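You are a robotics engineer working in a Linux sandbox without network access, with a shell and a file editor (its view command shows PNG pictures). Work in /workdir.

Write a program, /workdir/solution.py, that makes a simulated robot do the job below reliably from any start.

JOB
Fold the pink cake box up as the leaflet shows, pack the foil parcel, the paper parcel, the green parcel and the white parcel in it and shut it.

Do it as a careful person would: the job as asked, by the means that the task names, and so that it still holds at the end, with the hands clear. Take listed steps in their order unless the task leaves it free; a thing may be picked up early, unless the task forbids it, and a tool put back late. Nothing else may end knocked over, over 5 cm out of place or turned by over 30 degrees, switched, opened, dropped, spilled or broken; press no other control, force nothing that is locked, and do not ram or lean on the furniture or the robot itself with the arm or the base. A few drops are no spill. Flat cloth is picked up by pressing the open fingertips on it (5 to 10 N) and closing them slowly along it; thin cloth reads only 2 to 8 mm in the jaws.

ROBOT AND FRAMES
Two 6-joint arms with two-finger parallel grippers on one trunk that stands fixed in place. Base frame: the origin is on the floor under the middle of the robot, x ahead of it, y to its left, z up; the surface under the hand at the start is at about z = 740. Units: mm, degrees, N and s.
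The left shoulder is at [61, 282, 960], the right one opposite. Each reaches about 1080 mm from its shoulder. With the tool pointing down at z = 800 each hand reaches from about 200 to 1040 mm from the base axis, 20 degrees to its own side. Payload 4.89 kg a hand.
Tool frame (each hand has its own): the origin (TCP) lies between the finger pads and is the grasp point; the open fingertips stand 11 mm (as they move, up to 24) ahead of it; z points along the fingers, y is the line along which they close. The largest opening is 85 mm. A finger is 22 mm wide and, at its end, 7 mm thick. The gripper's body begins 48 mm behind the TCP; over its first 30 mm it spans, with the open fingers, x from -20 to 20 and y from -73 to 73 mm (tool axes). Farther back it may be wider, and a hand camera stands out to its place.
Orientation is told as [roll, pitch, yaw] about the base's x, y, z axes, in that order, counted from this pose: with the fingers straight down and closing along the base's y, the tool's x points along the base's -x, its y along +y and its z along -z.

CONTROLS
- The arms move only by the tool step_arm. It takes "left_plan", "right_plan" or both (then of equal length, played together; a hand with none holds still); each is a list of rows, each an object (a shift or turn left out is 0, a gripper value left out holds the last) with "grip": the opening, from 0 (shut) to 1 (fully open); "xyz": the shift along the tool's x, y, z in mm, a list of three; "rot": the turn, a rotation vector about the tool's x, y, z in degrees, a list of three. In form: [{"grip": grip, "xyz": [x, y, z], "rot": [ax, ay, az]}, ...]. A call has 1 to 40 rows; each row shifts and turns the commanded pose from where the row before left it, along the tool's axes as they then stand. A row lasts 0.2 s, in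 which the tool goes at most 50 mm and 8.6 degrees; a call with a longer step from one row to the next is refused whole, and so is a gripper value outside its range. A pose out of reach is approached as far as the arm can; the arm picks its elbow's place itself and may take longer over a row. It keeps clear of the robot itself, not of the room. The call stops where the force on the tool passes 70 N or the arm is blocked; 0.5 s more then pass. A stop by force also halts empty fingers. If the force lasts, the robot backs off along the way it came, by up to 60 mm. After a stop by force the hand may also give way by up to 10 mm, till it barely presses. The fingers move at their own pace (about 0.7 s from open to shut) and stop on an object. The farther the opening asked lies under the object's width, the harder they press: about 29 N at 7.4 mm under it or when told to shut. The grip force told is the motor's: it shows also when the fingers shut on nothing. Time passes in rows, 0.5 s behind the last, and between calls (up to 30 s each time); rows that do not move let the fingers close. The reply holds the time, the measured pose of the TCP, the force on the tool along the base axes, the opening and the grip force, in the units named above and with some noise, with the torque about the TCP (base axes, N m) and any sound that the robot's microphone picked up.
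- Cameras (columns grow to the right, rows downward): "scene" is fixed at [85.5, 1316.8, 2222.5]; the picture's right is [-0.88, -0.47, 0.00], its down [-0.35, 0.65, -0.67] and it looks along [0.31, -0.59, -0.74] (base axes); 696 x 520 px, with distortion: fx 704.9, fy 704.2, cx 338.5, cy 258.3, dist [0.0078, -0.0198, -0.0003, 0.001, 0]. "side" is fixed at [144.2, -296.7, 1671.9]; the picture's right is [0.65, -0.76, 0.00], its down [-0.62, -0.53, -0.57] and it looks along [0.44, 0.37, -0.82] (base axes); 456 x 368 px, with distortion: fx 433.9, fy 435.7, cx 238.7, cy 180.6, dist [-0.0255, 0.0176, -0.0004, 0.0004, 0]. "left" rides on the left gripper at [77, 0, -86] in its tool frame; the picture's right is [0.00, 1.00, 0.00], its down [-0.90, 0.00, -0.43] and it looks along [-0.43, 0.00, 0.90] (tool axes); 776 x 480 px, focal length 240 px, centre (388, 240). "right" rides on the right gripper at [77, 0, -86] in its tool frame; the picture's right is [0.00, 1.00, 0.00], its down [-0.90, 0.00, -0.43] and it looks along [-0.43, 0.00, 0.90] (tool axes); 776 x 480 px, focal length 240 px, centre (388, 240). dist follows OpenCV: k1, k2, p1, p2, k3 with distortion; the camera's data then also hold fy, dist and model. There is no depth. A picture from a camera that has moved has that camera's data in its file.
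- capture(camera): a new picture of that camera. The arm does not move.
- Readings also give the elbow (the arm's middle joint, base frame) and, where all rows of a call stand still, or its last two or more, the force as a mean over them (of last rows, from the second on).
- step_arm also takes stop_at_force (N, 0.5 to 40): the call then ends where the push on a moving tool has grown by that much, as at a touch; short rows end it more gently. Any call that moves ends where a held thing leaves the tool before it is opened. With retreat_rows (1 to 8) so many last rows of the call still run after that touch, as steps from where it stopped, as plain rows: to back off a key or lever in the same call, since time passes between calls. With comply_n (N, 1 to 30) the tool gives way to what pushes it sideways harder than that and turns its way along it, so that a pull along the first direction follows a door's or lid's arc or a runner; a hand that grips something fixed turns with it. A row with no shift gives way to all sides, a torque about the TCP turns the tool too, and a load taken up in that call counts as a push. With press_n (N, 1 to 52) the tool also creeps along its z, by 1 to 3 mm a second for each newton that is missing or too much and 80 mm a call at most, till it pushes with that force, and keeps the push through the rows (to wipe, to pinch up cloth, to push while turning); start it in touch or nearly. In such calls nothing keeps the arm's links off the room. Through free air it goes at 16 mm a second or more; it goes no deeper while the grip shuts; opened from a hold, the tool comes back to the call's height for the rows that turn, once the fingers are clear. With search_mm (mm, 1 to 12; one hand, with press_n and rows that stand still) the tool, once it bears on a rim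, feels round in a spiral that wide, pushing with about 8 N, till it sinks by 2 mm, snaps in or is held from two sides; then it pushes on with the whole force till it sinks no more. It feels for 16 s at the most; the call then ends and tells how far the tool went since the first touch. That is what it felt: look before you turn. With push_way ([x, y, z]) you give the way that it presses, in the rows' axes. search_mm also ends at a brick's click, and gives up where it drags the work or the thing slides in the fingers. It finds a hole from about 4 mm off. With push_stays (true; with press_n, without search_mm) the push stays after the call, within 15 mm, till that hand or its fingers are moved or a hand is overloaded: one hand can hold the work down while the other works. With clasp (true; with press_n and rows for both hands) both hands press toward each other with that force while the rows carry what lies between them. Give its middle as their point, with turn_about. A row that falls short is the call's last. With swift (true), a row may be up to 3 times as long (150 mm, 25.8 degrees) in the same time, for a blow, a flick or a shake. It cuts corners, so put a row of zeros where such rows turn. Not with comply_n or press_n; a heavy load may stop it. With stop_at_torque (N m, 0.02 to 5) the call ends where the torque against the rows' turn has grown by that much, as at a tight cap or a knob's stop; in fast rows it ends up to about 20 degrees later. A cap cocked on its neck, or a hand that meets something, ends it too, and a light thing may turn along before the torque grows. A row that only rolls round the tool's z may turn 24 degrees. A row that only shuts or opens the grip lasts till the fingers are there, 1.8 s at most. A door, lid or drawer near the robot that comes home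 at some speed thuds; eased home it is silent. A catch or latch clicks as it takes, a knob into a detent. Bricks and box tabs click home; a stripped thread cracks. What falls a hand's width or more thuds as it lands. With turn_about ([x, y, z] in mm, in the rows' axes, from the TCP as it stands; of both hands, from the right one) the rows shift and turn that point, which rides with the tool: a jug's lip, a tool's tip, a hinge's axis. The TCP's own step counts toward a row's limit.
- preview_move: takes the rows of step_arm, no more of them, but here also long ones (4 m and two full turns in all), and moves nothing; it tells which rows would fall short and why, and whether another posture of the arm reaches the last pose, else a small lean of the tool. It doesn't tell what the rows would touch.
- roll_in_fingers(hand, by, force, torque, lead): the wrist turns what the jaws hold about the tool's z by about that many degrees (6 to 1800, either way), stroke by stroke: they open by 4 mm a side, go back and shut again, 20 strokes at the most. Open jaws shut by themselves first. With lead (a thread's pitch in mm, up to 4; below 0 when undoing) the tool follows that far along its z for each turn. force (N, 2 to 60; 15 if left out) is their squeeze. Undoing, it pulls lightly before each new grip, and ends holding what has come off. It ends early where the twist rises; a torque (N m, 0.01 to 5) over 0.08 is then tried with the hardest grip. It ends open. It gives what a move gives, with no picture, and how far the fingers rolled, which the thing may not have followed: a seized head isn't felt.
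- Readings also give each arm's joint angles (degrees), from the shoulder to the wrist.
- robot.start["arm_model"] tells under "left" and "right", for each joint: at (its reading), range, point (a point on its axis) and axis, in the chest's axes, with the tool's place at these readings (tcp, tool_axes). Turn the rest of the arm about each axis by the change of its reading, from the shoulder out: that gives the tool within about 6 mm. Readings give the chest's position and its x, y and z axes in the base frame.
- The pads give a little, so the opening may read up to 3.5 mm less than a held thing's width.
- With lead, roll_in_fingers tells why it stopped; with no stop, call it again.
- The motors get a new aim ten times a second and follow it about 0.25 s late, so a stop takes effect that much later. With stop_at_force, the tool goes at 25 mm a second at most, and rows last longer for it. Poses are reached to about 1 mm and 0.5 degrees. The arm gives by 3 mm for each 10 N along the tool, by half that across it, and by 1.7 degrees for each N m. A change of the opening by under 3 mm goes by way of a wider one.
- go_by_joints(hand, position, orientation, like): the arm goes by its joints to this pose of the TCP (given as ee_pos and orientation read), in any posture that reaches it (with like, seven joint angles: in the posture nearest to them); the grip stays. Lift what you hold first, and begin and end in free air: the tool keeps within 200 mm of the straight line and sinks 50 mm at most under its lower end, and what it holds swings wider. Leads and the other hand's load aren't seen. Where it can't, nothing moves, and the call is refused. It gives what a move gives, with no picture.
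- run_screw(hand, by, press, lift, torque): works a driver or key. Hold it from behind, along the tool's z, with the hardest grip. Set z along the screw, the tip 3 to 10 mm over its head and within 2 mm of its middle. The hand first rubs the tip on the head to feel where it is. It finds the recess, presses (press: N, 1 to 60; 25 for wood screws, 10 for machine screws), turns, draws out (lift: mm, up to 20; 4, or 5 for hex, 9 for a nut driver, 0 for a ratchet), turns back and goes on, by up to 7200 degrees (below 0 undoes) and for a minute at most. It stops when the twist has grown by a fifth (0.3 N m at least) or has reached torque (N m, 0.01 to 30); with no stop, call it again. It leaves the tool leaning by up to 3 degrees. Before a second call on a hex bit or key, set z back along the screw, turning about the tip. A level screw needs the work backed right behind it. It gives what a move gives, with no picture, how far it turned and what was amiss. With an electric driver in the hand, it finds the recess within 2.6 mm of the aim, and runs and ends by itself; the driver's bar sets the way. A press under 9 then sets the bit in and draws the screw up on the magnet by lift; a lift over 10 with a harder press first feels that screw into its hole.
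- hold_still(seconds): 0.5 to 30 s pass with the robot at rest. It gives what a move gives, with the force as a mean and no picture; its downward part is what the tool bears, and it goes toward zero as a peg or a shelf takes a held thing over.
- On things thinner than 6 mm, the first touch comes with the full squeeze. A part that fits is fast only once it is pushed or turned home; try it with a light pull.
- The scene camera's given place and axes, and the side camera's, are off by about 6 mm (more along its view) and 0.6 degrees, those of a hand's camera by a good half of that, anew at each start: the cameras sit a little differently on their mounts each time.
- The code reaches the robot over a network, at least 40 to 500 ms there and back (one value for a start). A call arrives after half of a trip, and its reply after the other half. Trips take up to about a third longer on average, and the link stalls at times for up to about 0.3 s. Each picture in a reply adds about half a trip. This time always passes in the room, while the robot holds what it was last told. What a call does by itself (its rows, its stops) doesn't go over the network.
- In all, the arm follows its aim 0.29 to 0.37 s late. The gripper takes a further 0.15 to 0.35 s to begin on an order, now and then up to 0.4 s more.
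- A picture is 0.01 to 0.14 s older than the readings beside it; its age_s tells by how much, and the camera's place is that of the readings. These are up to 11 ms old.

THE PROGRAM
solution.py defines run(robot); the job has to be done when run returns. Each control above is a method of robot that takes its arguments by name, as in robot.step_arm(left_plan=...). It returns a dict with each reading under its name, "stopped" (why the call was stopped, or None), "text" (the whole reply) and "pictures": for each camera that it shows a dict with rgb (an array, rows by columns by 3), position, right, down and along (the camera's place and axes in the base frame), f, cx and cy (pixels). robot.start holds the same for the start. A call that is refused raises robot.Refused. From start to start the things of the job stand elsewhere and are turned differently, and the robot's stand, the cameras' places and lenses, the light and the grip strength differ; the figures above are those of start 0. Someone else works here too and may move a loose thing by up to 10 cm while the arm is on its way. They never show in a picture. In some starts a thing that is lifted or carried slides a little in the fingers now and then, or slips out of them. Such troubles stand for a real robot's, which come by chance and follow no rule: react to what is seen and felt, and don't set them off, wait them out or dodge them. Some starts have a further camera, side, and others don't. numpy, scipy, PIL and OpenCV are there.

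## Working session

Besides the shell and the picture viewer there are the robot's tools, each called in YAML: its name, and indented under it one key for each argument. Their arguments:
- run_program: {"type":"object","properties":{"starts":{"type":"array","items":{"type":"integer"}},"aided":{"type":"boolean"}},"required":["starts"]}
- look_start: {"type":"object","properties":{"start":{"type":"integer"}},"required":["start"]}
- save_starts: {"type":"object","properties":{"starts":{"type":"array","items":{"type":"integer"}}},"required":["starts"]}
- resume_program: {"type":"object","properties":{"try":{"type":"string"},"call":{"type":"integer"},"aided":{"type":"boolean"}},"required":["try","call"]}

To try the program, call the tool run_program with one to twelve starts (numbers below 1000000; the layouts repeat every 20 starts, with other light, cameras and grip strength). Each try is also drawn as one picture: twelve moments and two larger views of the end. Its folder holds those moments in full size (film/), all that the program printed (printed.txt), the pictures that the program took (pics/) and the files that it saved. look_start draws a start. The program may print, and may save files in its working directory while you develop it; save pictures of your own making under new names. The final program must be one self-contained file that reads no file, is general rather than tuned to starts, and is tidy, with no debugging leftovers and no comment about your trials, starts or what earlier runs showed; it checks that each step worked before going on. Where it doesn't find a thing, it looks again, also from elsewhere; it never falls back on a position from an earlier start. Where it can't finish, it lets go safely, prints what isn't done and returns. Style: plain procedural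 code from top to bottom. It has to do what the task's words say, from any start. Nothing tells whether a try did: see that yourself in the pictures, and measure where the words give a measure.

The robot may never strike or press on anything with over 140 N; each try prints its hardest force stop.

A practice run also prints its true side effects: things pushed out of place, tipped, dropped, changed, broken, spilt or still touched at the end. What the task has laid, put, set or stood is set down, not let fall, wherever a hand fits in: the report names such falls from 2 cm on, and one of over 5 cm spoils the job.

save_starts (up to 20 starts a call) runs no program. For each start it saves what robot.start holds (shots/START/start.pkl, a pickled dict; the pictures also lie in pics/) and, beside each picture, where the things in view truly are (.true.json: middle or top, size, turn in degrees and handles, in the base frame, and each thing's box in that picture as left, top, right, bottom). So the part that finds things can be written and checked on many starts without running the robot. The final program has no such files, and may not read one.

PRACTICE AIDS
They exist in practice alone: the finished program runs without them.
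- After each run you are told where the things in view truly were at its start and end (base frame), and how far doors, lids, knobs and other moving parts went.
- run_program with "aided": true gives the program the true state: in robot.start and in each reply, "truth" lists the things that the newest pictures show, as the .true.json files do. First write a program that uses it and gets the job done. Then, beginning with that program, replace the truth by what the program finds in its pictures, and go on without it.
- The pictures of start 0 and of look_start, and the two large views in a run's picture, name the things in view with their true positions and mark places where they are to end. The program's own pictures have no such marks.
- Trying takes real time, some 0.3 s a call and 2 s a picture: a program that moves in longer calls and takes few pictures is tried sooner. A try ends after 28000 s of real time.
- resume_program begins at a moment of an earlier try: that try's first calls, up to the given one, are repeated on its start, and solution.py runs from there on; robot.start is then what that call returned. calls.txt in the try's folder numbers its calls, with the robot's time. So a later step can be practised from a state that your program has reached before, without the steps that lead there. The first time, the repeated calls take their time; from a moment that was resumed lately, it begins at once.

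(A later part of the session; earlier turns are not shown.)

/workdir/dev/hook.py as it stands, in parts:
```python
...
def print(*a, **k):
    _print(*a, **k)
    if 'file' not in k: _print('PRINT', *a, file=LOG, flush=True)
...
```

```bash
cd /workdir; cat src/h_run.py src/e_look.py; cat dev/hook.py
```

```text
# ---------------------------------------------------------------- the job

def insist(what, is_done, act, check):
    """Acts, clears the hands and checks by a look, till the thing is seen to be done."""
    for _ in range(4):
        if is_done():
            return
        try:
            act()
        except Trouble as trouble:
            print(f'While trying to {what}: {trouble}')
        let_go()
        try:
            check()
        except Trouble as trouble:
            raise GiveUp(f'{what}: {trouble}')
    if not is_done():
        raise GiveUp(what)


def fold(what, least, act, *also_moved):
    """A folding step: it is done when the creases named stand at their least angles."""
    insist(what, lambda: all(S.folds[name] >= angle for name, angle in least.items()), act, lambda: look([*least, *also_moved]))


def bring_to(wish, carry, *hand_spots):
    goal = free_place(vec(*wish), footprint(*hand_spots))
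    insist('move the box to where the hands can work on it', lambda: np.linalg.norm((S.place - goal) * (1, 1, 2)) < 16, lambda: carry(goal), look)


def fold_end_walls():
    insist('slide the blank clear', lambda: overhang() < 0 and S.cover is None, slide_blank, survey)
    fold('lift the front wall', {'front wall': 45}, lift_front_wall)
    goal = free_place(vec(480, 240, -20), footprint((212, -205)))
    fold('fold the front wall', {'front wall': 79}, lambda: carry_by_front_wall(goal, True))
    bring_to(goal, lambda goal: carry_by_front_wall(goal, False), (212, -205))
    fold('lift the right wing', {'right wing': 17}, lift_wing)
    fold('fold the back wall', {'back wall': 78}, fold_back_wall, 'lid', 'right wing')


def fold_sides():
    bring_to((510, 280, 0), lambda goal: carry_by_front_wall(goal, False), (-8, -270), (-8, 280), (110, -220), (110, 230))
    for s, side in HAND.items():
        fold(f'fold in the {side} ears', {f'{side} front ear': EAR_IN, f'{side} back ear': EAR_IN}, lambda: fold_ears(s))
    for s, side in HAND.items():
        fold(f'raise the {side} wall', {f'{side} outer wall': 40}, lambda: raise_outer_wall(s))
    lock_side(-1)
    bring_to((520, 200, 0), lambda goal: carry_by_side_wall(-1, goal), (0, -150), (0, 260))
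    lock_side(1)


def lock_side(s):
    insist(f'lock the {HAND[s]} wall', lambda: s in S.locked, lambda: roll_inner_wall(s), lambda: look([f'{HAND[s]} outer wall']))


def fold_lid_parts():
    bring_to((465, 162, 10), lambda goal: carry_by_side_wall(1, goal))
    for s in (-1, 1):
        fold(f'fold the {HAND[s]} wing', {f'{HAND[s]} wing': 78}, lambda: fold_wing(s), 'lid')
    fold('fold the tuck flap', {'flap': 50}, fold_flap, 'lid')


def stow(name, seat):
    stowed = S.packed
    insist(f'pack the {name} parcel', lambda: any(abs(spot[2]) < 20 for spot in packed_between(seat - 18, seat + 18)),
           lambda: pack(name, seat, stowed), look_into_box)


def pack_parcels():
    """Each parcel is set down near the middle, where the jaws have room, and then pushed aside."""
    stow('foil', 35)
    stow('paper', -35)
    insist('make room in the box', lambda: not packed_between(-62, 62), spread_pair, look_into_box)
    stow('green', 8)
    insist('make room in the box', lambda: not packed_between(-50, 27), nudge_third, look_into_box)
    stow('white', -19)


def run(robot):
    S.robot, S.reply, S.pressing = robot, robot.start, set()
    S.clicks, S.locked, S.packed = 0, set(), []
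    S.aim = {hand: measured(hand) for hand in HAND.values()}
    S.doubt = {hand: np.diag([1, 1, 1, 0.1, 0.1, 0.1]) for hand in HAND.values()}
    S.mount = {hand: np.zeros(6) for hand in HAND.values()}
    S.place, S.folds, S.seen_folds = np.zeros(3), dict.fromkeys(PANELS, 0.0), dict.fromkeys(PANELS, 0.0)
    try:
        survey()
        fold_end_walls()
        fold_sides()
        fold_lid_parts()
        pack_parcels()
        fold('shut the lid', {'lid': 85}, shut_lid)
        print('The box is folded, packed and shut.')
    except (GiveUp, Trouble) as reason:
        print(f'Not done, nor what follows it: {reason}')
        let_go()
        with contextlib.suppress(Trouble):
            travel({})


# ---------------------------------------------------------------- looking at the box

def snap(hand):
    return make_view(hand, S.robot.capture(camera=hand)['pictures'][hand])


def view_from(hand, x, y, height, yaw):
    """A picture taken with the hand's camera at this height over a point of the table."""
    axes = tool(yaw)
    travel({hand: (vec(x, y, TABLE + height) - axes @ vec(77, 0, -86), axes, 85)})
    return snap(hand)


def wide_views(offset):
    return [view_from('right', x + offset, y, 490, yaw) for x, y, yaw in ((430, 0, 0), (540, 0, 90), (660, 100, 170))]


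def find_box(views, folds):
    guesses = [guess for guess in (search_box(view, folds) for view in views) if guess is not None]
    return max(guesses, key=lambda guess: pink_covered(views, guess, folds), default=None)


def survey():
    """Finds the flat blank, and by it the errors of the camera mounts; then maps the table."""
    for offset in (0, 60, -40):
        views = wide_views(offset)
        place = find_box(views, S.folds)
        if place is None:
            continue
        x, y, _ = on_table(place, (70, 0, 0))
        views += [view_from('left', x - 110, y, 470, 0), view_from('left', min(x, 560), y + 110, 450, -90)]
        travel({})
        place, _, mount, share = fit_outline(views, place, S.folds, mounts=('left', 'right'))
        if share > 0.55:
            S.place, S.mount = vec(*place[:2], wrap(place[2] - 45) + 45), mount
            S.front, S.room = map_table(views)
            S.cover = find_cover(views)
            return
    raise GiveUp('the flat box was not found')


def measure_box(views, place, folds, creases):
    """Tries every angle for the creases in doubt, then fits the whole outline."""
    def merit(name, angle):
        return pink_covered(views, place, {**folds, name: angle}) - abs(angle - expected[name])

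    expected = dict(folds)
    loose = [name for name in ('front wall', 'back wall', 'lid', 'flap', 'left outer wall', 'right outer wall') if folds[name]]
    for _ in range(2):
        place, folds, _, _ = fit_outline(views, place, folds, loose)
        for name in creases:
            folds[name] = max([folds[name], *range(-60 if name == 'lid' else -30 if 'ear' in name else 0, 121, 6)], key=lambda angle: merit(name, angle))
    place, folds, _, share = fit_outline(views, place, folds, sorted({*loose, *creases}))
    return place, folds, share


def look(creases=()):
    """Finds the box anew, first where it should be, and measures the creases named. It may also be as it was seen last."""
    def best_fit(places):
        fits = [measure_box(views, place, folds, creases) for place, folds in zip(places, shapes) if place is not None]
        merits = [pink_covered(views, place, folds) * (0.97 if k else 1) for k, (place, folds, _) in enumerate(fits)]
        return fits[np.argmax(merits)] if fits else (None, None, 0)

    x, y, _ = on_table(S.place, (30, 0, 0))
    views = [view_from('left', x - 30, y, 400, 0), view_from('right', x, y - 190, 370, 90)]
    shapes = [S.folds] + [S.seen_folds] * (S.seen_folds != S.folds)
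    place, folds, share = best_fit([S.place] * 2)
    for offset in (0, 60):
        if share < 0.6:
            views += wide_views(offset)
            place, folds, share = best_fit([find_box(views, folds) for folds in shapes])
    if share < 0.5:
        raise GiveUp('the box was not found again')
    S.place, S.folds, S.seen_folds = vec(*place[:2], wrap(place[2] - 45) + 45), folds, dict(folds)
    travel({})


# ======================= development hooks (not part of the final program)
import json, pickle, base64, zlib, time, traceback
np.set_printoptions(precision=1, suppress=True, linewidth=200)
LOG = open('log.txt', 'w')
def log(*a): print(*a, file=LOG, flush=True)
D = SimpleNamespace(n=FROM, T={}, shown={}, k=0, pics=[], t0=time.time(), skipping=RESUME is not None, tag='')
NAMES = {'tuck flap': 'flap', 'left lid wing': 'left wing', 'right lid wing': 'right wing'}
def short(n): return ''.join(w[0] for w in n.split()).upper() if n not in ('lid', 'flap') else n.upper()
def note(r):
    if 'truth' in r:
        D.now = {NAMES.get(n, n): t for t in r['truth'] for n in [t['name'].replace('pink cake box ', '')]}
        D.T.update(D.now)
PIV = {'front wall': (-66, 0), 'back wall': (66, 0), 'left outer wall': (0, 105.8), 'right outer wall': (0, -105.8)}
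def true_place(T):
    P = [(PIV[n], T[n]['pivot'][:2]) for n in PIV if n in T and 'pivot' in T[n]]
    if len(P) < 2:
        b = T.get('pink cake box'); return b and vec(*b['centre'][:2], wrap(b['yaw'] + 90))
    A, B = (np.array([complex(*p[i]) for p in P]) for i in (0, 1))
    z = np.sum((B - B.mean()) * np.conj(A - A.mean())); z /= abs(z); c = B.mean() - z * A.mean()
    return vec(c.real, c.imag, np.degrees(np.angle(z)))
def changes():
    out = []
    for n, t in sorted(D.T.items()):
        if 'now' in t and abs(t['now'] - D.shown.get(n, 0)) >= (1.5 if 'top' in n else 3): D.shown[n] = t['now']; out.append(f"{short(n)}={t['now']:.0f}")
        if 'parcel' in n and np.linalg.norm(vec(*t['centre']) - D.shown.get(n, vec(*t['centre']))) > 4 or 'parcel' in n and n not in D.shown:
            D.shown[n] = vec(*t['centre']); out.append(f"{n[0]}{in_frame(S.place, t['centre']).round().astype(int)}{wrap(t['yaw'] - S.place[2], 180):.0f}")
    b = D.T.get('pink cake box')
    if b:
        p = vec(*b['centre'], wrap(b['yaw'] + 90))
        if np.abs(p - D.shown.get('box', 0)).max() >= 2: D.shown['box'] = p; out.append(f"box{p.round().astype(int)}")
    return ' '.join(out)
class Spy:
    def __init__(s, robot): s.r = robot; s.Refused = robot.Refused; s.start = robot.start
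    def step_arm(s, **kw):
        r = s.r.step_arm(**kw); D.n += 1; note(r); S.reply = r; h = 'left' if 'left_plan' in kw else 'right'; both = 'left_plan' in kw and 'right_plan' in kw
        extra = [l for l in r["text"].split("\n") if not l.startswith(("time", "left_", "right_", "chest", "stops so far")) and "joints allow" not in l]
        extra = ['TOUCH' if 'as much as was asked' in e else 'SLIP' if 'held thing left' in e else e[:170] for e in extra]
        c = changes(); tip = tip_of(h); w = opening_of(h)
        if c or extra or tip[2] < 200 and not both:
            log(D.n, f"{h[0]}{tip.round().astype(int)} F{(vec(*r[h + '_wrist_force']) @ turn(UP, S.place[2])).round().astype(int)}" + (f" w{w}" if 1 < w < 84 else '') + (f" g{r[h + '_grasp_force']:.0f}" if 1 < w < 13 else ''), *extra, c)
        return r
    def hold_still(s, **kw):
        r = s.r.hold_still(**kw); D.n += 1; note(r); return r
    def capture(s, **kw):
        r = s.r.capture(**kw); D.n += 1; note(r); D.pics.append((D.n, kw['camera'], getattr(D, 'now', {}))); return r
def watched(name):
    inner = globals()[name]
    def outer(*a):
        if D.skipping: return
        first = len(D.pics); before = (S.place.copy(), dict(S.folds)); t = time.process_time()
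        try:
            return inner(*a)
        finally:
            T = {k: v for _, _, now in D.pics[first:] for k, v in now.items()}; tp = true_place(T)
            txt = ''
            if tp is not None:
                txt = f"err{S.place - tp} " + ' '.join(f"{short(n)}={S.folds[n]:.0f}/{T[n]['now']:.0f}" for n in S.folds if n in T and 'now' in T[n] and (abs(S.folds[n] - T[n]['now']) > 4 or (a and n in a[0])))
            log(D.n, f"== {name} {S.place} {txt} share{getattr(D, 'share', 0):.2f} cpu{time.process_time() - t:.1f}", changes())
            with open('looks.pkl', 'ab') as f: pickle.dump(dict(name=name, args=a, pics=[p[:2] for p in D.pics[first:]], T=T, place=tp, before=before, mount=S.mount, after=(S.place.copy(), dict(S.folds))), f)
            if USE_TRUTH and tp is not None and name == 'look':
                S.place = tp; S.folds.update({n: D.T[n]['now'] for n in S.folds if n in D.T and 'now' in D.T[n] and (n in T or a and n in a[0])})
    globals()[name] = outer
watched('survey'); watched('look')
_fit = fit_outline
def fit_outline(*a, **k):
    r = _fit(*a, **k); D.share = r[3]; return r
_find = find_parcels
def find_parcels(view, middle, span):
    P = _find(view, middle, span); T = D.pics[-1][2]
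    log(D.n, '   parcels', *[f"{k}:" + (f"{p.place[:2] - T[k + ' parcel']['centre'][:2]}{wrap(p.place[2] - T[k + ' parcel']['yaw'], 180):.0f}" if k + ' parcel' in T else f"at{p.place}") + f" c{p.merit:.2f}" + ' EDGE' * int(p.size[1] < 30) for p in P for k in [p.name]])
    with open('looks.pkl', 'ab') as f: pickle.dump(dict(name='parcels', args=(middle, span), pics=[D.pics[-1][:2]], T=T, mount=S.mount), f)
    return P
_insist = insist
def insist(what, is_done, act, check):
    D.k += 1
    if D.skipping and D.k < RESUME[0]: return
    D.skipping = False
    if STOP is not None and D.k >= STOP: raise SystemExit
    state = {k: v for k, v in vars(S).items() if k not in ('robot', 'views')}; state['reply'] = {k: v for k, v in S.reply.items() if k not in ('pictures', 'truth', 'arm_model')}
    with open('states.pkl', 'ab') as f: pickle.dump((D.k, D.n, what, state, D.T), f)
    off = [f"{np.linalg.norm(measured(h)[0] - S.aim[h][0]):.0f}mm{np.degrees(Rotation.from_matrix(measured(h)[1].T @ S.aim[h][1]).magnitude()):.1f}" for h in ('left', 'right')]
    log(f"#{D.k} call {D.n} t{time.time() - D.t0:.0f} s{S.reply['time']:.0f} {what}", *off)
    def acting(): log('  act'); act()
    _insist(what, is_done, acting, check)
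_print = print
def print(*a, **k):
    _print(*a, **k)
    if 'file' not in k: _print('PRINT', *a, file=LOG, flush=True)
_run = run
def run(robot):
    global measured, survey
    spy = Spy(robot); note(robot.start); log('BEGIN', time.strftime('%H:%M:%S'))
    if RESUME:
        state, D.T = pickle.loads(zlib.decompress(base64.b64decode(RESUME[1]))); spy.start = state['reply']
        def survey(): vars(S).update(state)
    try: _run(spy)
    except SystemExit: log('STOPPED')
    except Exception: log(traceback.format_exc()); raise
    log(f"end t{time.time() - D.t0:.0f}", ' '.join(f"{short(n)}={t['now']:.0f}" for n, t in sorted(D.T.items()) if 'now' in t))
```

```bash
cd /workdir; sed -i 's/\bnote(/jot(/g' dev/hook.py; python3 - <<'E'
import re,glob
src=''.join(open(f).read() for f in sorted(glob.glob('src/*.py')))
names=set(re.findall(r'^(?:def|class) (\w+)',src,re.M))|set(re.findall(r'^(\w+) =',src,re.M))
h=open('dev/hook.py').read()
print(names&(set(re.findall(r'^(?:def|class) (\w+)',h,re.M))|set(re.findall(r'^(\w+) =',h,re.M))))
E
for s in 0 8 10 13 22 29 32 34 37 38; do echo "-- $s"; awk '/lock the right wall/,0' runs/043_start$s/log.txt | awk '/== look/{exit} {print}' | grep -E "heard|PRINT|reach|RWT" | tail -9 | cut -c1-120; done
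```

```text
{'insist', 'run', 'fit_outline', 'find_parcels'}
-- 0
208 r[  0 -99  18] F[0 0 1] w20.0 RWT=44
209 r[   0 -103   26] F[ 1 -1  1] w12.2 g2 FW=83 RWT=54 box[513 280 742   0]
211 l[  36 -102   80] F[0 0 0] BW=83 RWT=53
213 l[  37 -100   67] F[-5  1 18] RIW=113 RWT=65
214 r[   1 -104   26] F[2 0 0] w6.5 g7 RIW=110 RWT=70 box[515 282 742   0]
215 r[   1 -103   26] F[0 0 0] w10.1 g0 RIW=105 RWT=74
217 r[   0 -104   26] F[ 2 -1  2] w6.9 g7 heard: click, click RIW=92 RWT=89 box[517 282 741   0]
218 r[   0 -104   26] F[0 0 1] w8.2 g0 RWT=91
219 l[ 38 -99  64] F[-8  2 45] RIW=84 RWT=96
-- 8
206 r[  1 -89  24] F[0 6 1] w46.7 RWT=18
208 r[  2 -99  18] F[-1  0  0] w19.3 RIW=120 RWT=44 box[518 283 745   0]
209 r[   0 -103   27] F[ 0  0 -1] w11.1 g2 FW=83 RWT=56 box[515 282 743   0]
213 l[  35 -103   68] F[-5  0 19] RIW=114 RWT=66 box[516 285 743   0]
214 r[  -1 -103   26] F[ 2 -1 -2] w6.3 g10 RIW=110 RWT=70
215 r[  -1 -104   27] F[0 0 0] w9.8 g0 RIW=104 RWT=74 box[518 284 741   0]
217 r[   0 -104   26] F[2 0 0] w6.5 g10 heard: click, click RIW=92 RWT=88
218 r[  -1 -104   27] F[ 0 -1  0] w10.0 g0 RIW=89 RWT=91
219 l[  36 -102   65] F[-8  3 42] RIW=84 RWT=96
-- 10
205 r[  2 -97  18] F[0 1 0] w18.0 RWT=45
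206 r[   2 -101   25] F[ 0  0 -1] w11.7 g0 RWT=51 box[514 293 743  -5]
208 r[   0 -103   26] F[ 1 -1  0] w7.8 g1 RWT=53 box[512 293 744  -5]
211 l[  35 -101   68] F[-5  1 18] RIW=112 RWT=66
212 r[   0 -103   26] F[1 0 0] w6.7 g8 RWT=70 box[514 293 743  -6]
213 r[  -1 -103   26] F[0 1 0] w10.2 g0 RIW=105 RWT=74 box[515 293 741  -5]
223 l[ -1 150 182] F[0 0 0] RIW=111 RWT=65
224 r[  -6 -103   33] F[1 0 0] w70.0 RIW=85 ROW=87 RWT=48 box[512 283 741  -4]
225 r[  -4 -109  133] F[ 0 -1 -1] w70.0 RBE=83 RFE=84 RIW=71 ROW=52 RWT=40 box[518 294 741  -6]
-- 13
275 r[   0 -103   26] F[0 0 0] w11.5 g1 RWT=48 box[513 280 743   0]
276 r[   0 -102   25] F[ 0 -1 -1] w8.0 g2 RWT=52 box[513 283 743   0]
279 l[  36 -102   67] F[-6  1 18] RIW=114 RWT=64
280 r[   0 -103   25] F[ 1 -1  0] w6.5 g10 RWT=68 box[515 283 742  -1]
281 r[  -1 -103   25] F[ 0  1 -1] w9.8 g0 RIW=103 RWT=74
283 r[   0 -103   26] F[-2 -2  0] w6.6 g14 RIW=94 RWT=86
284 r[   0 -102   26] F[ 0 -1  0] w9.8 g0 heard: click, click BW=85 RIW=90 RWT=91
285 l[  37 -102   64] F[-8  3 45] FW=85 RIW=84 RWT=96
289 r[   0 -103   25] F[-2 -2  0] w7.0 g10 RWT=98 box[517 283 741  -1]
-- 22
244 r[   0 -103   25] F[1 0 0] w6.5 g1 RIW=124 ROW=90 RWT=55 box[515 282 741   0]
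247 l[  37 -100   67] F[-5  1 21] RIW=113 RWT=67
248 r[   0 -104   25] F[1 1 0] w6.4 g6 BW=84 RIW=109 RWT=71
249 r[   0 -104   26] F[ 0  0 -1] w7.9 g0 RIW=95 RWT=85 box[516 282 743   0]
250 l[  37 -100   65] F[-5  1 31] heard: click, click RIW=89 RWT=91
251 r[   0 -104   25] F[-2 -1  0] w6.2 g6 RWT=94
252 r[  -1 -104   26] F[ 0 -1  0] w7.9 g0 RIW=85 RWT=96
256 l[  38 -100   63] F[-6  2 53] w1.8 g13 RWT=98
259 l[ -3 148 184] F[0 0 0] RWT=96 box[517 283 741   0]
-- 29
204 r[ -2 -88  46] F[1 0 0] w73.2 RBE=89 RFE=89 RIW=78 ROW=86 RWT=13
208 r[  0 -99  18] F[0 1 0] w18.6 RWT=45 box[513 281 742   0]
209 r[   0 -103   26] F[0 0 0] w12.2 g1 FW=83 RWT=51
213 l[  37 -102   67] F[-3  2 18] RIW=113 RWT=64
214 r[   0 -104   26] F[ 1 -3  0] w6.3 g10 RWT=69 box[515 282 741   0]
215 r[   0 -103   27] F[1 1 0] w10.0 g1 RIW=103 RWT=74
217 r[   0 -104   27] F[ 2 -4  0] w6.8 g12 heard: click, click RIW=92 RWT=88
218 r[   0 -103   27] F[0 0 0] w9.4 g0 RIW=89 RWT=91 box[516 282 743   0]
219 l[  37 -102   64] F[-7  2 45] RIW=84 RWT=96
-- 32
208 r[  0 -99  19] F[ 0 -1  1] w16.7 FW=82 RIW=119 RWT=48
210 r[   0 -103   26] F[ 0  0 -1] w7.6 g2 RWT=53
213 l[  36 -101   67] F[-4  1 19] RIW=105 RWT=73
214 r[   0 -103   26] F[1 0 0] w6.6 g7 RWT=78
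215 r[   0 -103   26] F[ 0  0 -1] w8.0 g0 heard: click, click RIW=92 RWT=89
216 l[  37 -101   65] F[-7  1 32] RIW=88 RWT=92 box[516 278 742   0]
217 r[   0 -103   26] F[-1  0  2] w6.5 g7 RWT=94
218 r[   0 -103   26] F[1 0 0] w8.1 g0 FW=85 RIW=84 RWT=96
223 r[   0 -103   27] F[ 0 -1  1] w6.4 g9 RWT=98
-- 34
244 l[  36 -101   78] F[ 0 -1  0] BW=83 RIW=123 RWT=54
246 l[  34 -101   67] F[-5  1 18] RIW=112 RWT=66 box[534 328 743  10]
247 r[  -1 -104   26] F[ 2 -3  0] w6.6 g9 RWT=70 box[536 329 743   9]
248 r[  -1 -104   26] F[ 1 -3 -1] w6.8 g8 RIW=107 RWT=73 box[538 329 741   9]
249 l[  36 -101   65] F[-7  3 31] heard: click, click RIW=92 RWT=88
250 r[   0 -104   26] F[ 2 -3  0] w6.8 g9 RWT=90
251 r[  -1 -104   26] F[ 1 -2  0] w8.2 g0 RIW=88 RWT=92
252 l[  36 -101   64] F[-9  3 43] RIW=84 RWT=96
256 r[   0 -105   27] F[3 0 0] w6.6 g10 RWT=98
-- 37
242 r[  -1 -105   25] F[ 0  0 -1] w12.1 g1 FW=83 RIW=122 RWT=51 box[515 277 741   0]
246 l[  36 -102   67] F[-5  1 19] RIW=113 RWT=65
247 r[  -1 -106   25] F[ 2 -2  0] w6.6 g9 RWT=69 box[517 279 741  -1]
248 r[  -1 -105   25] F[-1  0  0] w10.1 g0 RIW=102 RWT=74 box[515 278 741   0]
250 r[  -1 -106   25] F[-3 -4  0] w6.3 g16 RWT=80 box[517 278 741   0]
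251 r[  -1 -105   26] F[0 0 1] w9.6 g0 heard: click, click RIW=90 RWT=91
252 l[  37 -102   64] F[-9  3 43] RIW=84 RWT=96
255 l[  37 -102   64] F[-10   2  52] RWT=98
258 l[  0 150 182] F[ 0  0 -1] RWT=96
-- 38
206 r[  1 -99  19] F[ 1 -1  1] w14.0 RWT=44
207 r[   1 -103   26] F[0 0 0] w11.2 g1 RWT=48 box[514 279 743   1]
208 r[   1 -103   26] F[0 0 0] w7.2 g2 RWT=53 box[514 281 743   1]
211 l[  36 -102   67] F[-5  1 18] RIW=114 RWT=64 box[517 281 741   0]
212 r[   1 -103   26] F[-1 -2  0] w6.3 g10 RIW=111 RWT=69
213 r[   0 -103   26] F[0 1 1] w9.7 g0 RIW=104 RWT=74
215 r[   1 -103   25] F[2 0 0] w6.3 g12 heard: click, click BW=85 RIW=93 RWT=88
216 r[   1 -103   26] F[0 0 0] w9.4 g0 RIW=90 RWT=91
217 l[  37 -102   65] F[-9  2 45] RIW=84 RWT=96 box[518 281 743   0]
```

```bash
cd /workdir; for s in 0 8 10 13 22 29 32 34 37 38; do echo "-- $s"; awk '/lock the right wall/{exit} {print}' runs/043_start$s/log.txt | grep -E "^#|PRINT|act$|reach|force" | sed -E 's/ call [0-9]+ t[0-9]+ s[0-9]+//' | awk '/^#/{if(n>1)print l, "x" n; l=$0; n=0; next} /act$/{n++; next} {print l, $0} END{if(n>1)print l, "x" n}' | cut -c1-200;  grep '^#' runs/043_start$s/log.txt | grep -oE "[0-9]+mm[0-9.]+" | sort -u | tail -2 | tr '\n' ' '; done
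```

```text
-- 0
3mm0.2 5mm0.2 -- 8
2mm0.4 4mm0.3 -- 10
2mm0.2 2mm0.3 -- 13
#1 slide the blank clear 1mm0.4 1mm0.2 x3
3mm0.1 3mm0.3 -- 22
#1 slide the blank clear 2mm0.2 1mm0.2 x2
1mm0.5 2mm0.2 -- 29
1mm0.3 2mm0.4 -- 32
3mm0.1 3mm0.2 -- 34
#1 slide the blank clear 1mm0.1 1mm0.5 x2
2mm0.3 3mm0.2 -- 37
#1 slide the blank clear 2mm0.4 0mm0.2 x2
2mm0.3 2mm0.4 -- 38
2mm0.1 2mm0.2 
```

```bash
cd /workdir; awk '/lock the right wall/,0' runs/043_start10/log.txt | cut -c1-150 | head -92; grep -E "^#|==" runs/043_start10/log.txt | cut -c1-170 | head -30
```

```text
#12 call 196 t1312 s686 lock the right wall 1mm0.2 2mm0.2
  act
197 l[-3 24 15] F[ 0  0 -1] 
198 l[-4 25  3] F[-1  0  2] TOUCH 
199 l[-4 25  2] F[-7 -3 28] 
200 r[   1 -240   92] F[0 0 0] w75.8 
201 r[   2 -230   67] F[0 0 0] w75.8 
202 r[  2 -86  45] F[-1  0  1] w73.3 RBE=89 RFE=89 RIW=79 ROW=87 RWT=13 box[514 293 741  -5]
203 r[  2 -88  23] F[1 1 2] w46.2 RIW=123 ROW=90
204 l[ -3  65 116] F[ 0 -1  0] 
205 r[  2 -97  18] F[0 1 0] w18.0 RWT=45
206 r[   2 -101   25] F[ 0  0 -1] w11.7 g0 RWT=51 box[514 293 743  -5]
207 r[   2 -101   25] F[0 0 0] w7.8 g2 SLIP 
208 r[   0 -103   26] F[ 1 -1  0] w7.8 g1 RWT=53 box[512 293 744  -5]
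209 l[  35 -101   79] F[ 0 -1  0] BW=83
210 l[  36 -101   70] F[0 0 1] TOUCH 
211 l[  35 -101   68] F[-5  1 18] RIW=112 RWT=66
212 r[   0 -103   26] F[1 0 0] w6.7 g8 RWT=70 box[514 293 743  -6]
213 r[  -1 -103   26] F[0 1 0] w10.2 g0 RIW=105 RWT=74 box[515 293 741  -5]
214 l[  36 -100   66] F[-9 -2 32] 
215 r[  -1 -103   27] F[-1  0  0] w7.6 g10 
216 r[  -1 -103   26] F[0 0 0] w9.7 g0 
217 l[  36 -101   66] F[-12  -2  46] 
218 r[  -1 -103   26] F[-1 -1  0] w7.6 g11 
219 r[  -1 -103   27] F[ 0  0 -1] w9.6 g0 
220 l[  36 -101   66] F[-13  -2  52] 
221 r[  -1 -103   26] F[-2  0  0] w8.0 g9 
222 r[  -1 -102   27] F[0 0 0] w9.3 g0 
223 l[ -1 150 182] F[0 0 0] RIW=111 RWT=65
224 r[  -6 -103   33] F[1 0 0] w70.0 RIW=85 ROW=87 RWT=48 box[512 283 741  -4]
225 r[  -4 -109  133] F[ 0 -1 -1] w70.0 RBE=83 RFE=84 RIW=71 ROW=52 RWT=40 box[518 294 741  -6]
231 == look [518.1 294.2  -6.4] err[ 0.6  0.1 -0.2] LIW=22/26 ROW=49/52 RWT=32/40 RIW=75/71 share0.74 cpu1.9 
  act
232 l[-5 25 14] F[-1 -1  0] 
233 l[-4 23  3] F[0 0 1] TOUCH 
234 l[-4 23  2] F[-5 -3 25] 
235 r[   0 -241   91] F[1 0 0] w76.7 
236 r[   0 -230   67] F[0 0 1] w76.7 
237 r[ -1 -88  44] F[0 0 0] w73.0 ROW=67
238 r[ -1 -86  38] F[-2 14 20] w63.1 RBE=98 RFE=87 RIW=105 ROW=75 RWT=6
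239 l[ -4  63 115] F[0 1 0] RIW=109 RWT=4 box[519 291 744  -6]
240 r[  0 -99  28] F[2 2 8] w59.3 BW=89 RBE=104 RFE=93 RIW=120 ROW=79 RWT=-5 box[518 280 741  -6]
241 r[  -2 -102   45] F[10 -1 31] w60.6 LBE=89 RBE=108 RFE=98 ROW=83 RWT=-3 box[515 277 756  -8]
242 r[  -3 -102   45] F[ 7  0 31] w60.6 
243 l[  36 -101   81] F[0 0 2] FW=88 LID=-49 RBE=105 RIW=124 RWT=-6 box[512 277 749 -10]
244 l[  35 -101   68] F[ 0 -1  0] TOUCH LID=-42 RBE=98 RFE=89 box[507 277 743 -11]
245 l[  36 -101   56] F[-6 -2 17] RBE=89 RWT=-4 box[508 277 741 -11]
246 r[  -2 -104   34] F[ 5  2 -5] w61.0 
247 r[  -1 -104   34] F[ 2  3 -1] w60.9 
248 l[  37 -101   55] F[-7 -1 30] 
249 r[  -1 -105   33] F[ 5  2 -2] w60.6 
250 r[  -1 -105   33] F[ 3  4 -2] w60.6 
251 l[  38 -101   53] F[-9 -1 44] 
252 r[   0 -106   33] F[ 4  2 -3] w59.8 box[509 276 743 -11]
253 r[   0 -105   33] F[ 4  4 -1] w58.7 RIW=127 box[509 276 741 -11]
254 l[  36 -100   29] F[-2  3  0] SLIP BW=83 LBE=84 LID=-33 ROW=90 RWT=48 box[529 289 742 -17]
255 l[ 39 -99  21] F[-15   1  36] RWT=51 box[529 289 745 -17]
256 r[   7 -108   32] F[15 -4  7] w10.7 g19 RWT=54
257 r[  10 -109   35] F[ 1 -1  3] w10.2 g4 right hand out of reach, approached as far as the arm can: row 1 (row 1: the arm can't take that pose from 
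PRINT While trying to lock the right wall: the right hand was stopped: out of reach
258 r[   9 -109   35] F[ 1 -3  2] w28.3 RWT=51
259 r[-42 -99  96] F[0 0 0] w28.3 FW=84 box[533 288 754 -17]
260 l[ 48 -67  65] F[-1  0  1] RBE=83 RFE=84 RIW=76 ROW=51 RWT=22 box[530 264 741 -18]
261 l[ 48 -67  65] F[0 0 0] right hand out of reach, approached as far as the arm can: row 4 (row 4: the arm would meet the other arm; short by 21.0 m
262 r[-42 -99 255] F[1 0 0] w28.3 right hand out of reach, approached as far as the arm can: row 1 (row 1: the arm would meet the other arm; short by 
263 l[36 32 64] F[1 0 1] LOW=45
270 == look [530.5 264.6 -17.9] err[0.1 1.2 0. ] LFE=93/83 LIW=22/26 ROW=48/51 RWT=32/22 share0.90 cpu0.9 
  act
271 l[-3 23 14] F[0 0 0] 
272 l[-4 24  3] F[ 1 -1  1] TOUCH 
273 l[-4 24  2] F[-6 -2 28] 
274 r[  -2 -243   90] F[1 1 0] w76.4 
275 r[  -3 -234   66] F[0 1 0] w76.4 
276 r[ -2 -90  43] F[ 0 -1  0] w72.3 ROW=63
277 r[ -1 -89  33] F[ 4  7 11] w60.6 RBE=95 RIW=106 RWT=4
278 l[ -5  63 115] F[1 0 0] RWT=6
279 r[ -2 -99  28] F[0 1 5] w59.3 BW=92 FW=89 RBE=127 RFE=115 ROW=82 box[525 248 742 -18]
280 r[  -5 -103   39] F[ 5  1 17] w62.6 LBE=89 RFE=89 RIW=115 RWT=-5 box[513 250 743 -23]
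281 r[  -5 -103   38] F[ 4  0 17] w62.6 
282 l[  38 -100   80] F[0 0 0] LID=-40
283 l[  37 -101   71] F[-1  0  1] TOUCH RBE=123 box[512 249 741 -23]
284 l[  39 -101   66] F[-1  0 16] LID=-67
285 r[  -5 -104   37] F[ 0 -2 -1] w62.6 
286 r[  -5 -104   37] F[ 1 -1  0] w62.6 
287 l[  39 -101   65] F[-2 -3 32] LID=-76
288 r[  -4 -104   37] F[ 2 -1  0] w62.6 
289 r[  -4 -104   37] F[ 1 -1  0] w62.6 
290 l[  40 -101   65] F[-2 -2 45] RBE=119
291 r[  -4 -104   37] F[ 3  0 -1] w62.6 
292 r[  -4 -104   37] F[ 4  1 -1] w62.6 
293 l[  40 -100   65] F[-5 -3 53] LID=-80
294 r[  -4 -104   37] F[ 3  0 -2] w62.6 
11 == survey [551.  242.5 124.8] err[ 0. -1. -0.]  share0.89 cpu1.9 
#1 call 11 t37 s27 slide the blank clear 1mm0.2 1mm0.1
#2 call 11 t37 s27 lift the front wall 1mm0.2 1mm0.1
33 == look [550.6 245.6 125. ] err[ 0.1 -0.7  0.1] FW=66/65 share0.81 cpu0.8 
#3 call 33 t170 s97 fold the front wall 1mm0.3 1mm0.3
46 == look [478.4 287.5 -10.3] err[-0.6 -0.5  0.1] FW=90/89 share0.84 cpu0.8 
#4 call 46 t303 s156 move the box to where the hands can work on it 2mm0.3 1mm0.2
#5 call 46 t303 s156 lift the right wing 2mm0.3 1mm0.2
64 == look [478.2 289.5 -10.2] err[-0.8  0.   0.1] RW=30/29 share0.86 cpu0.8 
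#6 call 64 t403 s209 fold the back wall 0mm0.2 2mm0.3
89 == look [479.5 290.5 -10.1] err[ 0.5 -0.5  0.3] BW=89/86 LID=-31/-27 RW=33/32 share0.82 cpu1.8 
#7 call 89 t609 s311 move the box to where the hands can work on it 1mm0.2 2mm0.2
100 == look [510.8 290.6  -5.2] err[ 0.7 -0.2 -0.1] LID=-33/-28 LBE=-32/-27 RBE=-32/-27 share0.75 cpu1.2 
#8 call 100 t661 s342 fold in the left ears 2mm0.1 1mm0.3
124 == look [509.9 289.4  -5. ] err[-0.2 -0.4 -0. ] LFE=93/82 LBE=84/84 RBE=-32/-27 share0.84 cpu1.8 
#9 call 124 t858 s432 fold in the right ears 1mm0.0 0mm0.3
148 == look [510.5 290.4  -5.1] err[-0.4 -0.3  0.1] LFE=93/81 RFE=85/84 RBE=85/83 share0.93 cpu1.7 
#10 call 148 t1033 s523 raise the left wall 0mm0.3 1mm0.3
172 == look [511.3 290.2  -5.1] err[-0.2 -0.5  0.1] LIW=22/26 share0.93 cpu1.5 
#11 call 172 t1178 s605 raise the right wall 0mm0.1 1mm0.3
196 == look [513.5 292.9  -5.2] err[ 0.4 -0.2 -0.1] LIW=22/26 ROW=50/48 share0.87 cpu1.8 
#12 call 196 t1312 s686 lock the right wall 1mm0.2 2mm0.2
231 == look [518.1 294.2  -6.4] err[ 0.6  0.1 -0.2] LIW=22/26 ROW=49/52 RWT=32/40 RIW=75/71 share0.74 cpu1.9 
270 == look [530.5 264.6 -17.9] err[0.1 1.2 0. ] LFE=93/83 LIW=22/26 ROW=48/51 RWT=32/22 share0.90 cpu0.9 
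304 == look [511.8 271.4 -18.7] err[ 1.4 -0.9  0.2] LIW=22/26 ROW=48/51 RWT=32/17 share0.92 cpu0.9 
338 == look [501.6 275.  -22.2] err[ 1.2 -0.5  0.3] LIW=22/26 ROW=48/51 RWT=32/15 share0.91 cpu0.9 
```

```bash
cd /workdir; for s in 13 22 34 37; do echo "-- $s"; awk '/lift the front wall/{exit} {print}' runs/043_start$s/log.txt | cut -c1-190; done
```

```text
-- 13
BEGIN 19:31:07
1 l[439 659 349] F[0 0 0] f[ 492 -184   16]84 g[ 616 -193   15]82 p[ 554 -188   16]83 w[ 678 -197   15]81 box[422 107 741 -34]
11 == survey [421.2 107.9 -34.2] err[-1.3  0.4  0.1]  share0.74 cpu1.9 
#1 call 11 t38 s32 slide the blank clear 1mm0.4 1mm0.2
  act
13    parcels paper:[-0.3 -0.5]0 c1.00 foil:[-0.2 -0.1]-0 c1.00 white:[ 0.5 -0.7]1 c1.00 green:[0.7 0.3]0 c0.98
14 r[ 331 -213   11] F[0 0 0] 
15 r[ 333 -211    4] F[0 1 0] TOUCH 
16 r[ 333 -211    4] F[-4 -4 20] 
17 l[107  -3  14] F[1 0 0] 
18 l[107  -3  11] F[0 0 1] TOUCH 
19 l[111  -2   6] F[ 5  2 14] 
20 l[103  50   0] F[  2 -13  20] w83.7 box[431 128 741 -35]
21 l[101  75  69] F[0 0 0] box[434 129 741 -36]
22 r[ 333 -212   77] F[-1  0  0] 
33 == survey [432.7 129.2 -35.8] err[-0.8  0.7 -0.1]  share0.81 cpu1.9 
  act
35    parcels paper:[-0.1  0. ]-0 c1.00 foil:[-0.3  0.6]-0 c1.00 white:[ 0.4 -0.2]0 c1.00 green:[0.7 0.2]0 c0.97
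36 r[ 342 -227    9] F[ 0  0 -1] 
37 r[ 342 -225    4] F[-1 -1  0] TOUCH 
38 r[ 342 -225    4] F[-1 -5 20] 
39 l[110   0  14] F[ 0 -1  0] 
40 l[110   0  11] F[0 1 0] TOUCH 
41 l[114   1   6] F[ 5  2 14] 
42 l[108  29   0] F[  2 -11  20] w83.8 box[433 140 741 -36]
43 l[106  54  71] F[0 0 0] box[435 140 741 -36]
44 r[ 342 -225   76] F[1 1 0] 
55 == survey [434.  140.9 -36.1] err[-0.8  0.6 -0.1]  share0.87 cpu1.9 
  act
57    parcels paper:[-0.2  0.1]0 c1.00 foil:[-0.5  1. ]-0 c1.00 white:[ 0.3 -0.2]0 c1.00 green:[0.6 0.3]0 c0.97
58 r[ 349 -233   11] F[ 0 -1  0] 
59 r[ 349 -233    4] F[0 1 1] TOUCH 
60 r[ 349 -233    4] F[-4 -4 21] 
61 l[109   0  11] F[0 0 0] 
62 l[108   0  11] F[1 0 1] TOUCH 
63 l[111   2   6] F[ 6  2 13] 
64 l[109  22  -1] F[ 2 -8 18] w83.5 box[433 147 741 -36]
65 l[107  44  70] F[0 0 1] 
66 r[ 349 -233   77] F[0 0 0] 
77 == survey [433.6 148.8 -36.3] err[-0.9  0.8 -0. ]  share0.87 cpu1.8 
-- 22
BEGIN 19:30:17
1 l[440 658 349] F[-1  0 -1] f[ 418 -214   14]-55 g[ 518 -139   14]-57 p[ 468 -176   14]-56 w[ 567 -102   14]-58 box[435 213 741 -25]
11 == survey [434.1 213.2 -25.1] err[-0.9  0.4  0.1]  share0.89 cpu1.8 
#1 call 11 t34 s28 slide the blank clear 2mm0.2 1mm0.2
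  act
12 l[111  -1  13] F[0 0 0] 
13 l[109   1   9] F[-1  0  0] TOUCH 
14 l[112   2   5] F[ 3  1 14] 
15 l[130  10   0] F[-7 -4 17] box[440 214 741 -25]
16 l[132  31  72] F[ 0 -1  0] box[443 214 741 -25]
27 == survey [442.1 214.7 -25. ] err[-1.2  0.7 -0.1]  share0.87 cpu1.7 
  act
28 l[108  -4  15] F[1 0 0] 
29 l[110  -1   9] F[0 0 1] TOUCH 
30 l[113   0   5] F[ 4 -1 15] 
31 l[127   8   1] F[-7 -4 20] box[447 216 741 -25]
32 l[128  29  71] F[ 1 -1  0] box[450 216 741 -25]
43 == survey [448.9 216.9 -24.7] err[-1.1  0.4 -0.1]  share0.86 cpu1.9 
-- 34
BEGIN 19:31:03
1 l[441 661 351] F[0 0 0] f[ 626 -141   14]-68 g[ 513 -191   14]-70 p[ 570 -166   14]-69 w[ 456 -216   14]-71 box[470 261 741 -18]
11 == survey [470.  263.  -18.4] err[-0.   1.5 -0.3]  share0.90 cpu1.8 
#1 call 11 t34 s29 slide the blank clear 1mm0.1 1mm0.5
  act
12 l[114  -2  11] F[0 0 0] 
13 l[111  -2   8] F[0 0 1] TOUCH 
14 l[115   0   4] F[ 5  0 16] 
15 l[229 -16   2] F[-7  1 19] box[537 223 741 -19]
16 l[254 -17   1] F[-7  2 18] box[555 215 741 -19]
17 l[256   2  69] F[ 0 -1 -1] 
28 == survey [555.9 216.  -19.7] err[-0.1  1.5 -0.3]  share0.81 cpu2.0 
  act
29 l[113   0  11] F[ 0  0 -1] 
30 l[113   1   8] F[0 0 1] TOUCH 
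31 l[116   1   4] F[ 5  0 14] 
32 l[169   1   2] F[-8  1 21] box[586 203 741 -20]
33 l[170  23  69] F[0 0 0] box[588 203 741 -20]
44 == survey [587.6 204.4 -20.2] err[-0.4  1.9 -0.3]  share0.87 cpu1.9 
-- 37
BEGIN 19:30:58
1 l[438 660 351] F[-1  0  0] f[ 410 -280   14]-52 g[ 506 -201   14]-54 p[ 458 -241   14]-53 w[ 554 -162   14]-55 box[409 170 741 -17]
11 == survey [408.1 169.3 -16.6] err[-0.6 -1.  -0.1]  share0.90 cpu1.8 
#1 call 11 t33 s30 slide the blank clear 2mm0.4 0mm0.2
  act
12 l[109  -4  14] F[0 0 0] 
13 l[109  -1   7] F[-1 -1  0] TOUCH 
14 l[113   0   4] F[ 5  0 14] 
15 l[157  13   2] F[-7 -2 21] box[436 170 741 -16]
16 l[159  36  73] F[0 0 0] box[438 171 741 -16]
27 == survey [437.5 169.8 -16.4] err[-0.5 -0.7  0. ]  share0.91 cpu1.8 
  act
28 l[107   0  13] F[ 0 -1 -1] 
29 l[109   1   8] F[-1  0  2] TOUCH 
30 l[114   2   3] F[ 4  2 14] 
31 l[128   6   2] F[-7 -2 20] box[445 171 741 -16]
32 l[129  27  72] F[-1  1  0] box[447 171 741 -16]
43 == survey [447.  170.6 -16.3] err[-0.5 -0.9 -0. ]  share0.94 cpu2.0 
```

```bash
cd /workdir; awk '/lift the front wall/,0' runs/043_start13/log.txt | grep -E "^#|==| [fgpw]\[" | cut -c1-200 | head -30; tail -20 runs/043_start13/printed.txt | cut -c1-300; ls runs/043_start13; cat src/d_room.py
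```

```text
#2 call 77 t342 s218 lift the front wall 1mm0.2 1mm0.2
99 == look [436.6 148.  -36.5] err[-0.9  0.7 -0.3] FW=64/63 share0.84 cpu0.7 
#3 call 99 t485 s290 fold the front wall 0mm0.1 2mm0.2
102 r[-52  25  33] F[ 0 -4  8] w1.9 g37 f[ 260 -179   14]-73 g[ 376 -138   14]-75 p[ 318 -159   14]-74 w[ 436 -118   14]-76 box[470 219 741 -25]
112 == look [468.8 221.  -25.3] err[-1.2  0.7 -0.1] FW=90/89 share0.87 cpu0.9 
#4 call 112 t630 s351 move the box to where the hands can work on it 1mm0.1 1mm0.1
#5 call 112 t630 s351 lift the right wing 1mm0.1 1mm0.1
130 == look [469.8 222.8 -25.1] err[-1.2  0.8 -0. ] RW=27/25 share0.85 cpu0.8 
#6 call 130 t739 s408 fold the back wall 0mm0.3 1mm0.2
155 == look [470.3 223.2 -25.5] err[-0.2  0.7 -0. ] BW=89/84 LID=-32/-26 LBE=-32/-27 RBE=-32/-27 RW=34/33 share0.77 cpu1.6 
#7 call 155 t990 s515 move the box to where the hands can work on it 1mm0.2 3mm0.3
166 == look [508.7 281.3  -0.3] err[-0.4  0.7 -0.1] LBE=-32/-27 RBE=-32/-24 share0.77 cpu1.2 
#8 call 166 t1043 s549 fold in the left ears 0mm0.2 2mm0.4
192 == look [507.9 280.2   0.1] err[-1.   0.6 -0.2] LFE=90/77 LBE=89/82 RBE=-32/-24 share0.84 cpu2.0 
#9 call 192 t1222 s653 fold in the right ears 0mm0.2 1mm0.2
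216 == look [508.4 281.3   0.1] err[-0.8  0.4 -0.2] LFE=90/77 LBE=89/82 RFE=90/84 RBE=89/82 share0.94 cpu1.7 
#10 call 216 t1377 s752 raise the left wall 1mm0.1 1mm0.2
240 == look [509.5 281.    0.1] err[-0.6  0.4 -0.4] LBE=89/82 RFE=90/84 RBE=89/82 share0.91 cpu1.5 
#11 call 240 t1522 s838 raise the right wall 1mm0.2 3mm0.1
264 == look [511.  282.4   0. ] err[-1.   0.5  0. ] LBE=89/82 RFE=90/85 RBE=89/82 ROW=54/49 RIW=22/30 share0.85 cpu1.8 
#12 call 264 t1660 s925 lock the right wall 0mm0.4 1mm0.2
299 == look [516.2 281.9  -0.8] err[-0.7 -1.1  0.2] LBE=89/83 ROW=90/90 RWT=32/97 RIW=75/83 share0.90 cpu1.7 
333 == look [517.1 282.   -0.7] err[-0.7 -1.6  0.1] LBE=89/83 ROW=90/90 RWT=32/97 RIW=75/83 share0.92 cpu0.9 
367 == look [518.4 282.1  -0.7] err[-0.5 -0.9  0.3] LBE=89/83 ROW=90/90 RWT=32/97 RIW=75/83 share0.91 cpu0.9 
401 == look [518.6 283.6  -0.6] err[-0.5 -0.7  0.1] LBE=89/83 ROW=89/90 RWT=32/97 RIW=75/83 share0.94 cpu1.0 
Not done, nor what follows it: lock the right wall
calls.txt
film
film.png
log.txt
looks.pkl
pics
printed.txt
solution.py
states.pkl


# ---------------------------------------------------------------- room on the table

CELL = 4
CELLS = np.stack(np.meshgrid(np.arange(160, 1040, CELL), np.arange(-400, 800, CELL), TABLE, indexing='ij'), axis=-1)[:, :, 0]


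def map_table(views):
    """The table's front edge as a line, and for each cell how far off the nearest other thing stands."""
    marked, seen = np.zeros((2, *CELLS.shape[:2]))
    for view in views:
        shade = np.log(cv2.GaussianBlur(view.rgb, (0, 0), 1))
        slope = np.hypot(*np.gradient(shade, axis=(0, 1))).max(axis=2)
        unseen = view.hidden | cv2.dilate(draw_box(view, S.place, S.folds) & view.pink, np.ones((9, 9), np.uint8))
        pixels = to_pixels(view, CELLS.reshape(-1, 3))
        shown = sample(unseen, pixels, 1).reshape(seen.shape) < 0.1
        rough = shown & (sample(slope, pixels).reshape(seen.shape) > 0.03)
        marked += shown * cv2.dilate(rough.astype(np.uint8), np.ones((3, 3), np.uint8))
        seen += shown
    blocked = marked > 0.7 * seen

    x, y = CELLS[..., 0], CELLS[..., 1]
    lines = [(slant, x0) for slant in np.arange(-0.12, 0.13, 0.01) for x0 in range(170, 430, CELL)]
    front = max(lines, key=lambda line: np.sum(marked[blocked & (abs(x - np.polyval(line, y)) < CELL)] - 1))
    blocked &= x > np.polyval(front, y) + 16
    _, blobs, stats, _ = cv2.connectedComponentsWithStats(blocked.astype(np.uint8))
    blocked &= stats[blobs, cv2.CC_STAT_AREA] > 40
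    return front, CELL * cv2.distanceTransform((~blocked).astype(np.uint8), cv2.DIST_L2, 5)


def find_cover(views):
    """Where something lies on the flat blank, or None."""
    points = on_table(S.place, np.vstack([0.85 * rim + 0.15 * rim.mean(axis=0) for rim in RIMS.values()]))
    bare = np.any([sample(view.votes, to_pixels(view, points)) > 0 for view in views], axis=0)
    return points[~bare].mean(axis=0) if np.sum(~bare) > 3 else None


def crowding(place, points):
    """How hard these points of the box frame come up against other things."""
    cells = (on_table(place, points) - CELLS[0, 0])[:, :2] / CELL
    return np.sum(np.maximum(0, 14 - sample(S.room, cells[:, ::-1])) ** 2) / 10


def footprint(*hand_spots):
    rim = np.vstack(list(folded(S.folds, RIMS).values()))
    return np.vstack([rim[rim[:, 2] < 45]] + [[(u + du, v + dv, 0) for du in range(-20, 21, 5) for dv in (-10, 0)] for u, v in hand_spots])


def free_place(wish, points):
    """The place nearest to the wished one where these points of the box frame have room."""
    wish = vec(max(wish[0], np.polyval(S.front, wish[1]) + 95), *wish[1:])
    offsets = [vec(dx, dy, da) for dx in range(-20, 21, 10) for dy in range(-80, 81, 10) for da in range(-10, 11, 5)]
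    return wish + min(offsets, key=lambda d: crowding(wish + d, points) + np.linalg.norm(d * (2, 1, 4)))


def free_route(start, goal):
    """Places from here to there, bowed as far as it takes to get the card past other things."""
    def route(bow):
        def middle(place):
            return np.r_[on_table(place, (70, 0, 0))[:2], place[2]]
        line = [middle(start) + k * (middle(goal) - middle(start)) + bow * min(1, 4 * k, 4 - 4 * k) for k in np.linspace(0, 1, 25)]
        return [np.r_[on_table(place, (-70, 0, 0))[:2], place[2]] for place in line]

    points = footprint()
    bows = [vec(dx, dy, 0) for dx in range(-100, 61, 20) for dy in range(-60, 61, 15)]
    return route(min(bows, key=lambda bow: np.mean([crowding(place, points) for place in route(bow)]) + np.linalg.norm(bow) / 3))
```

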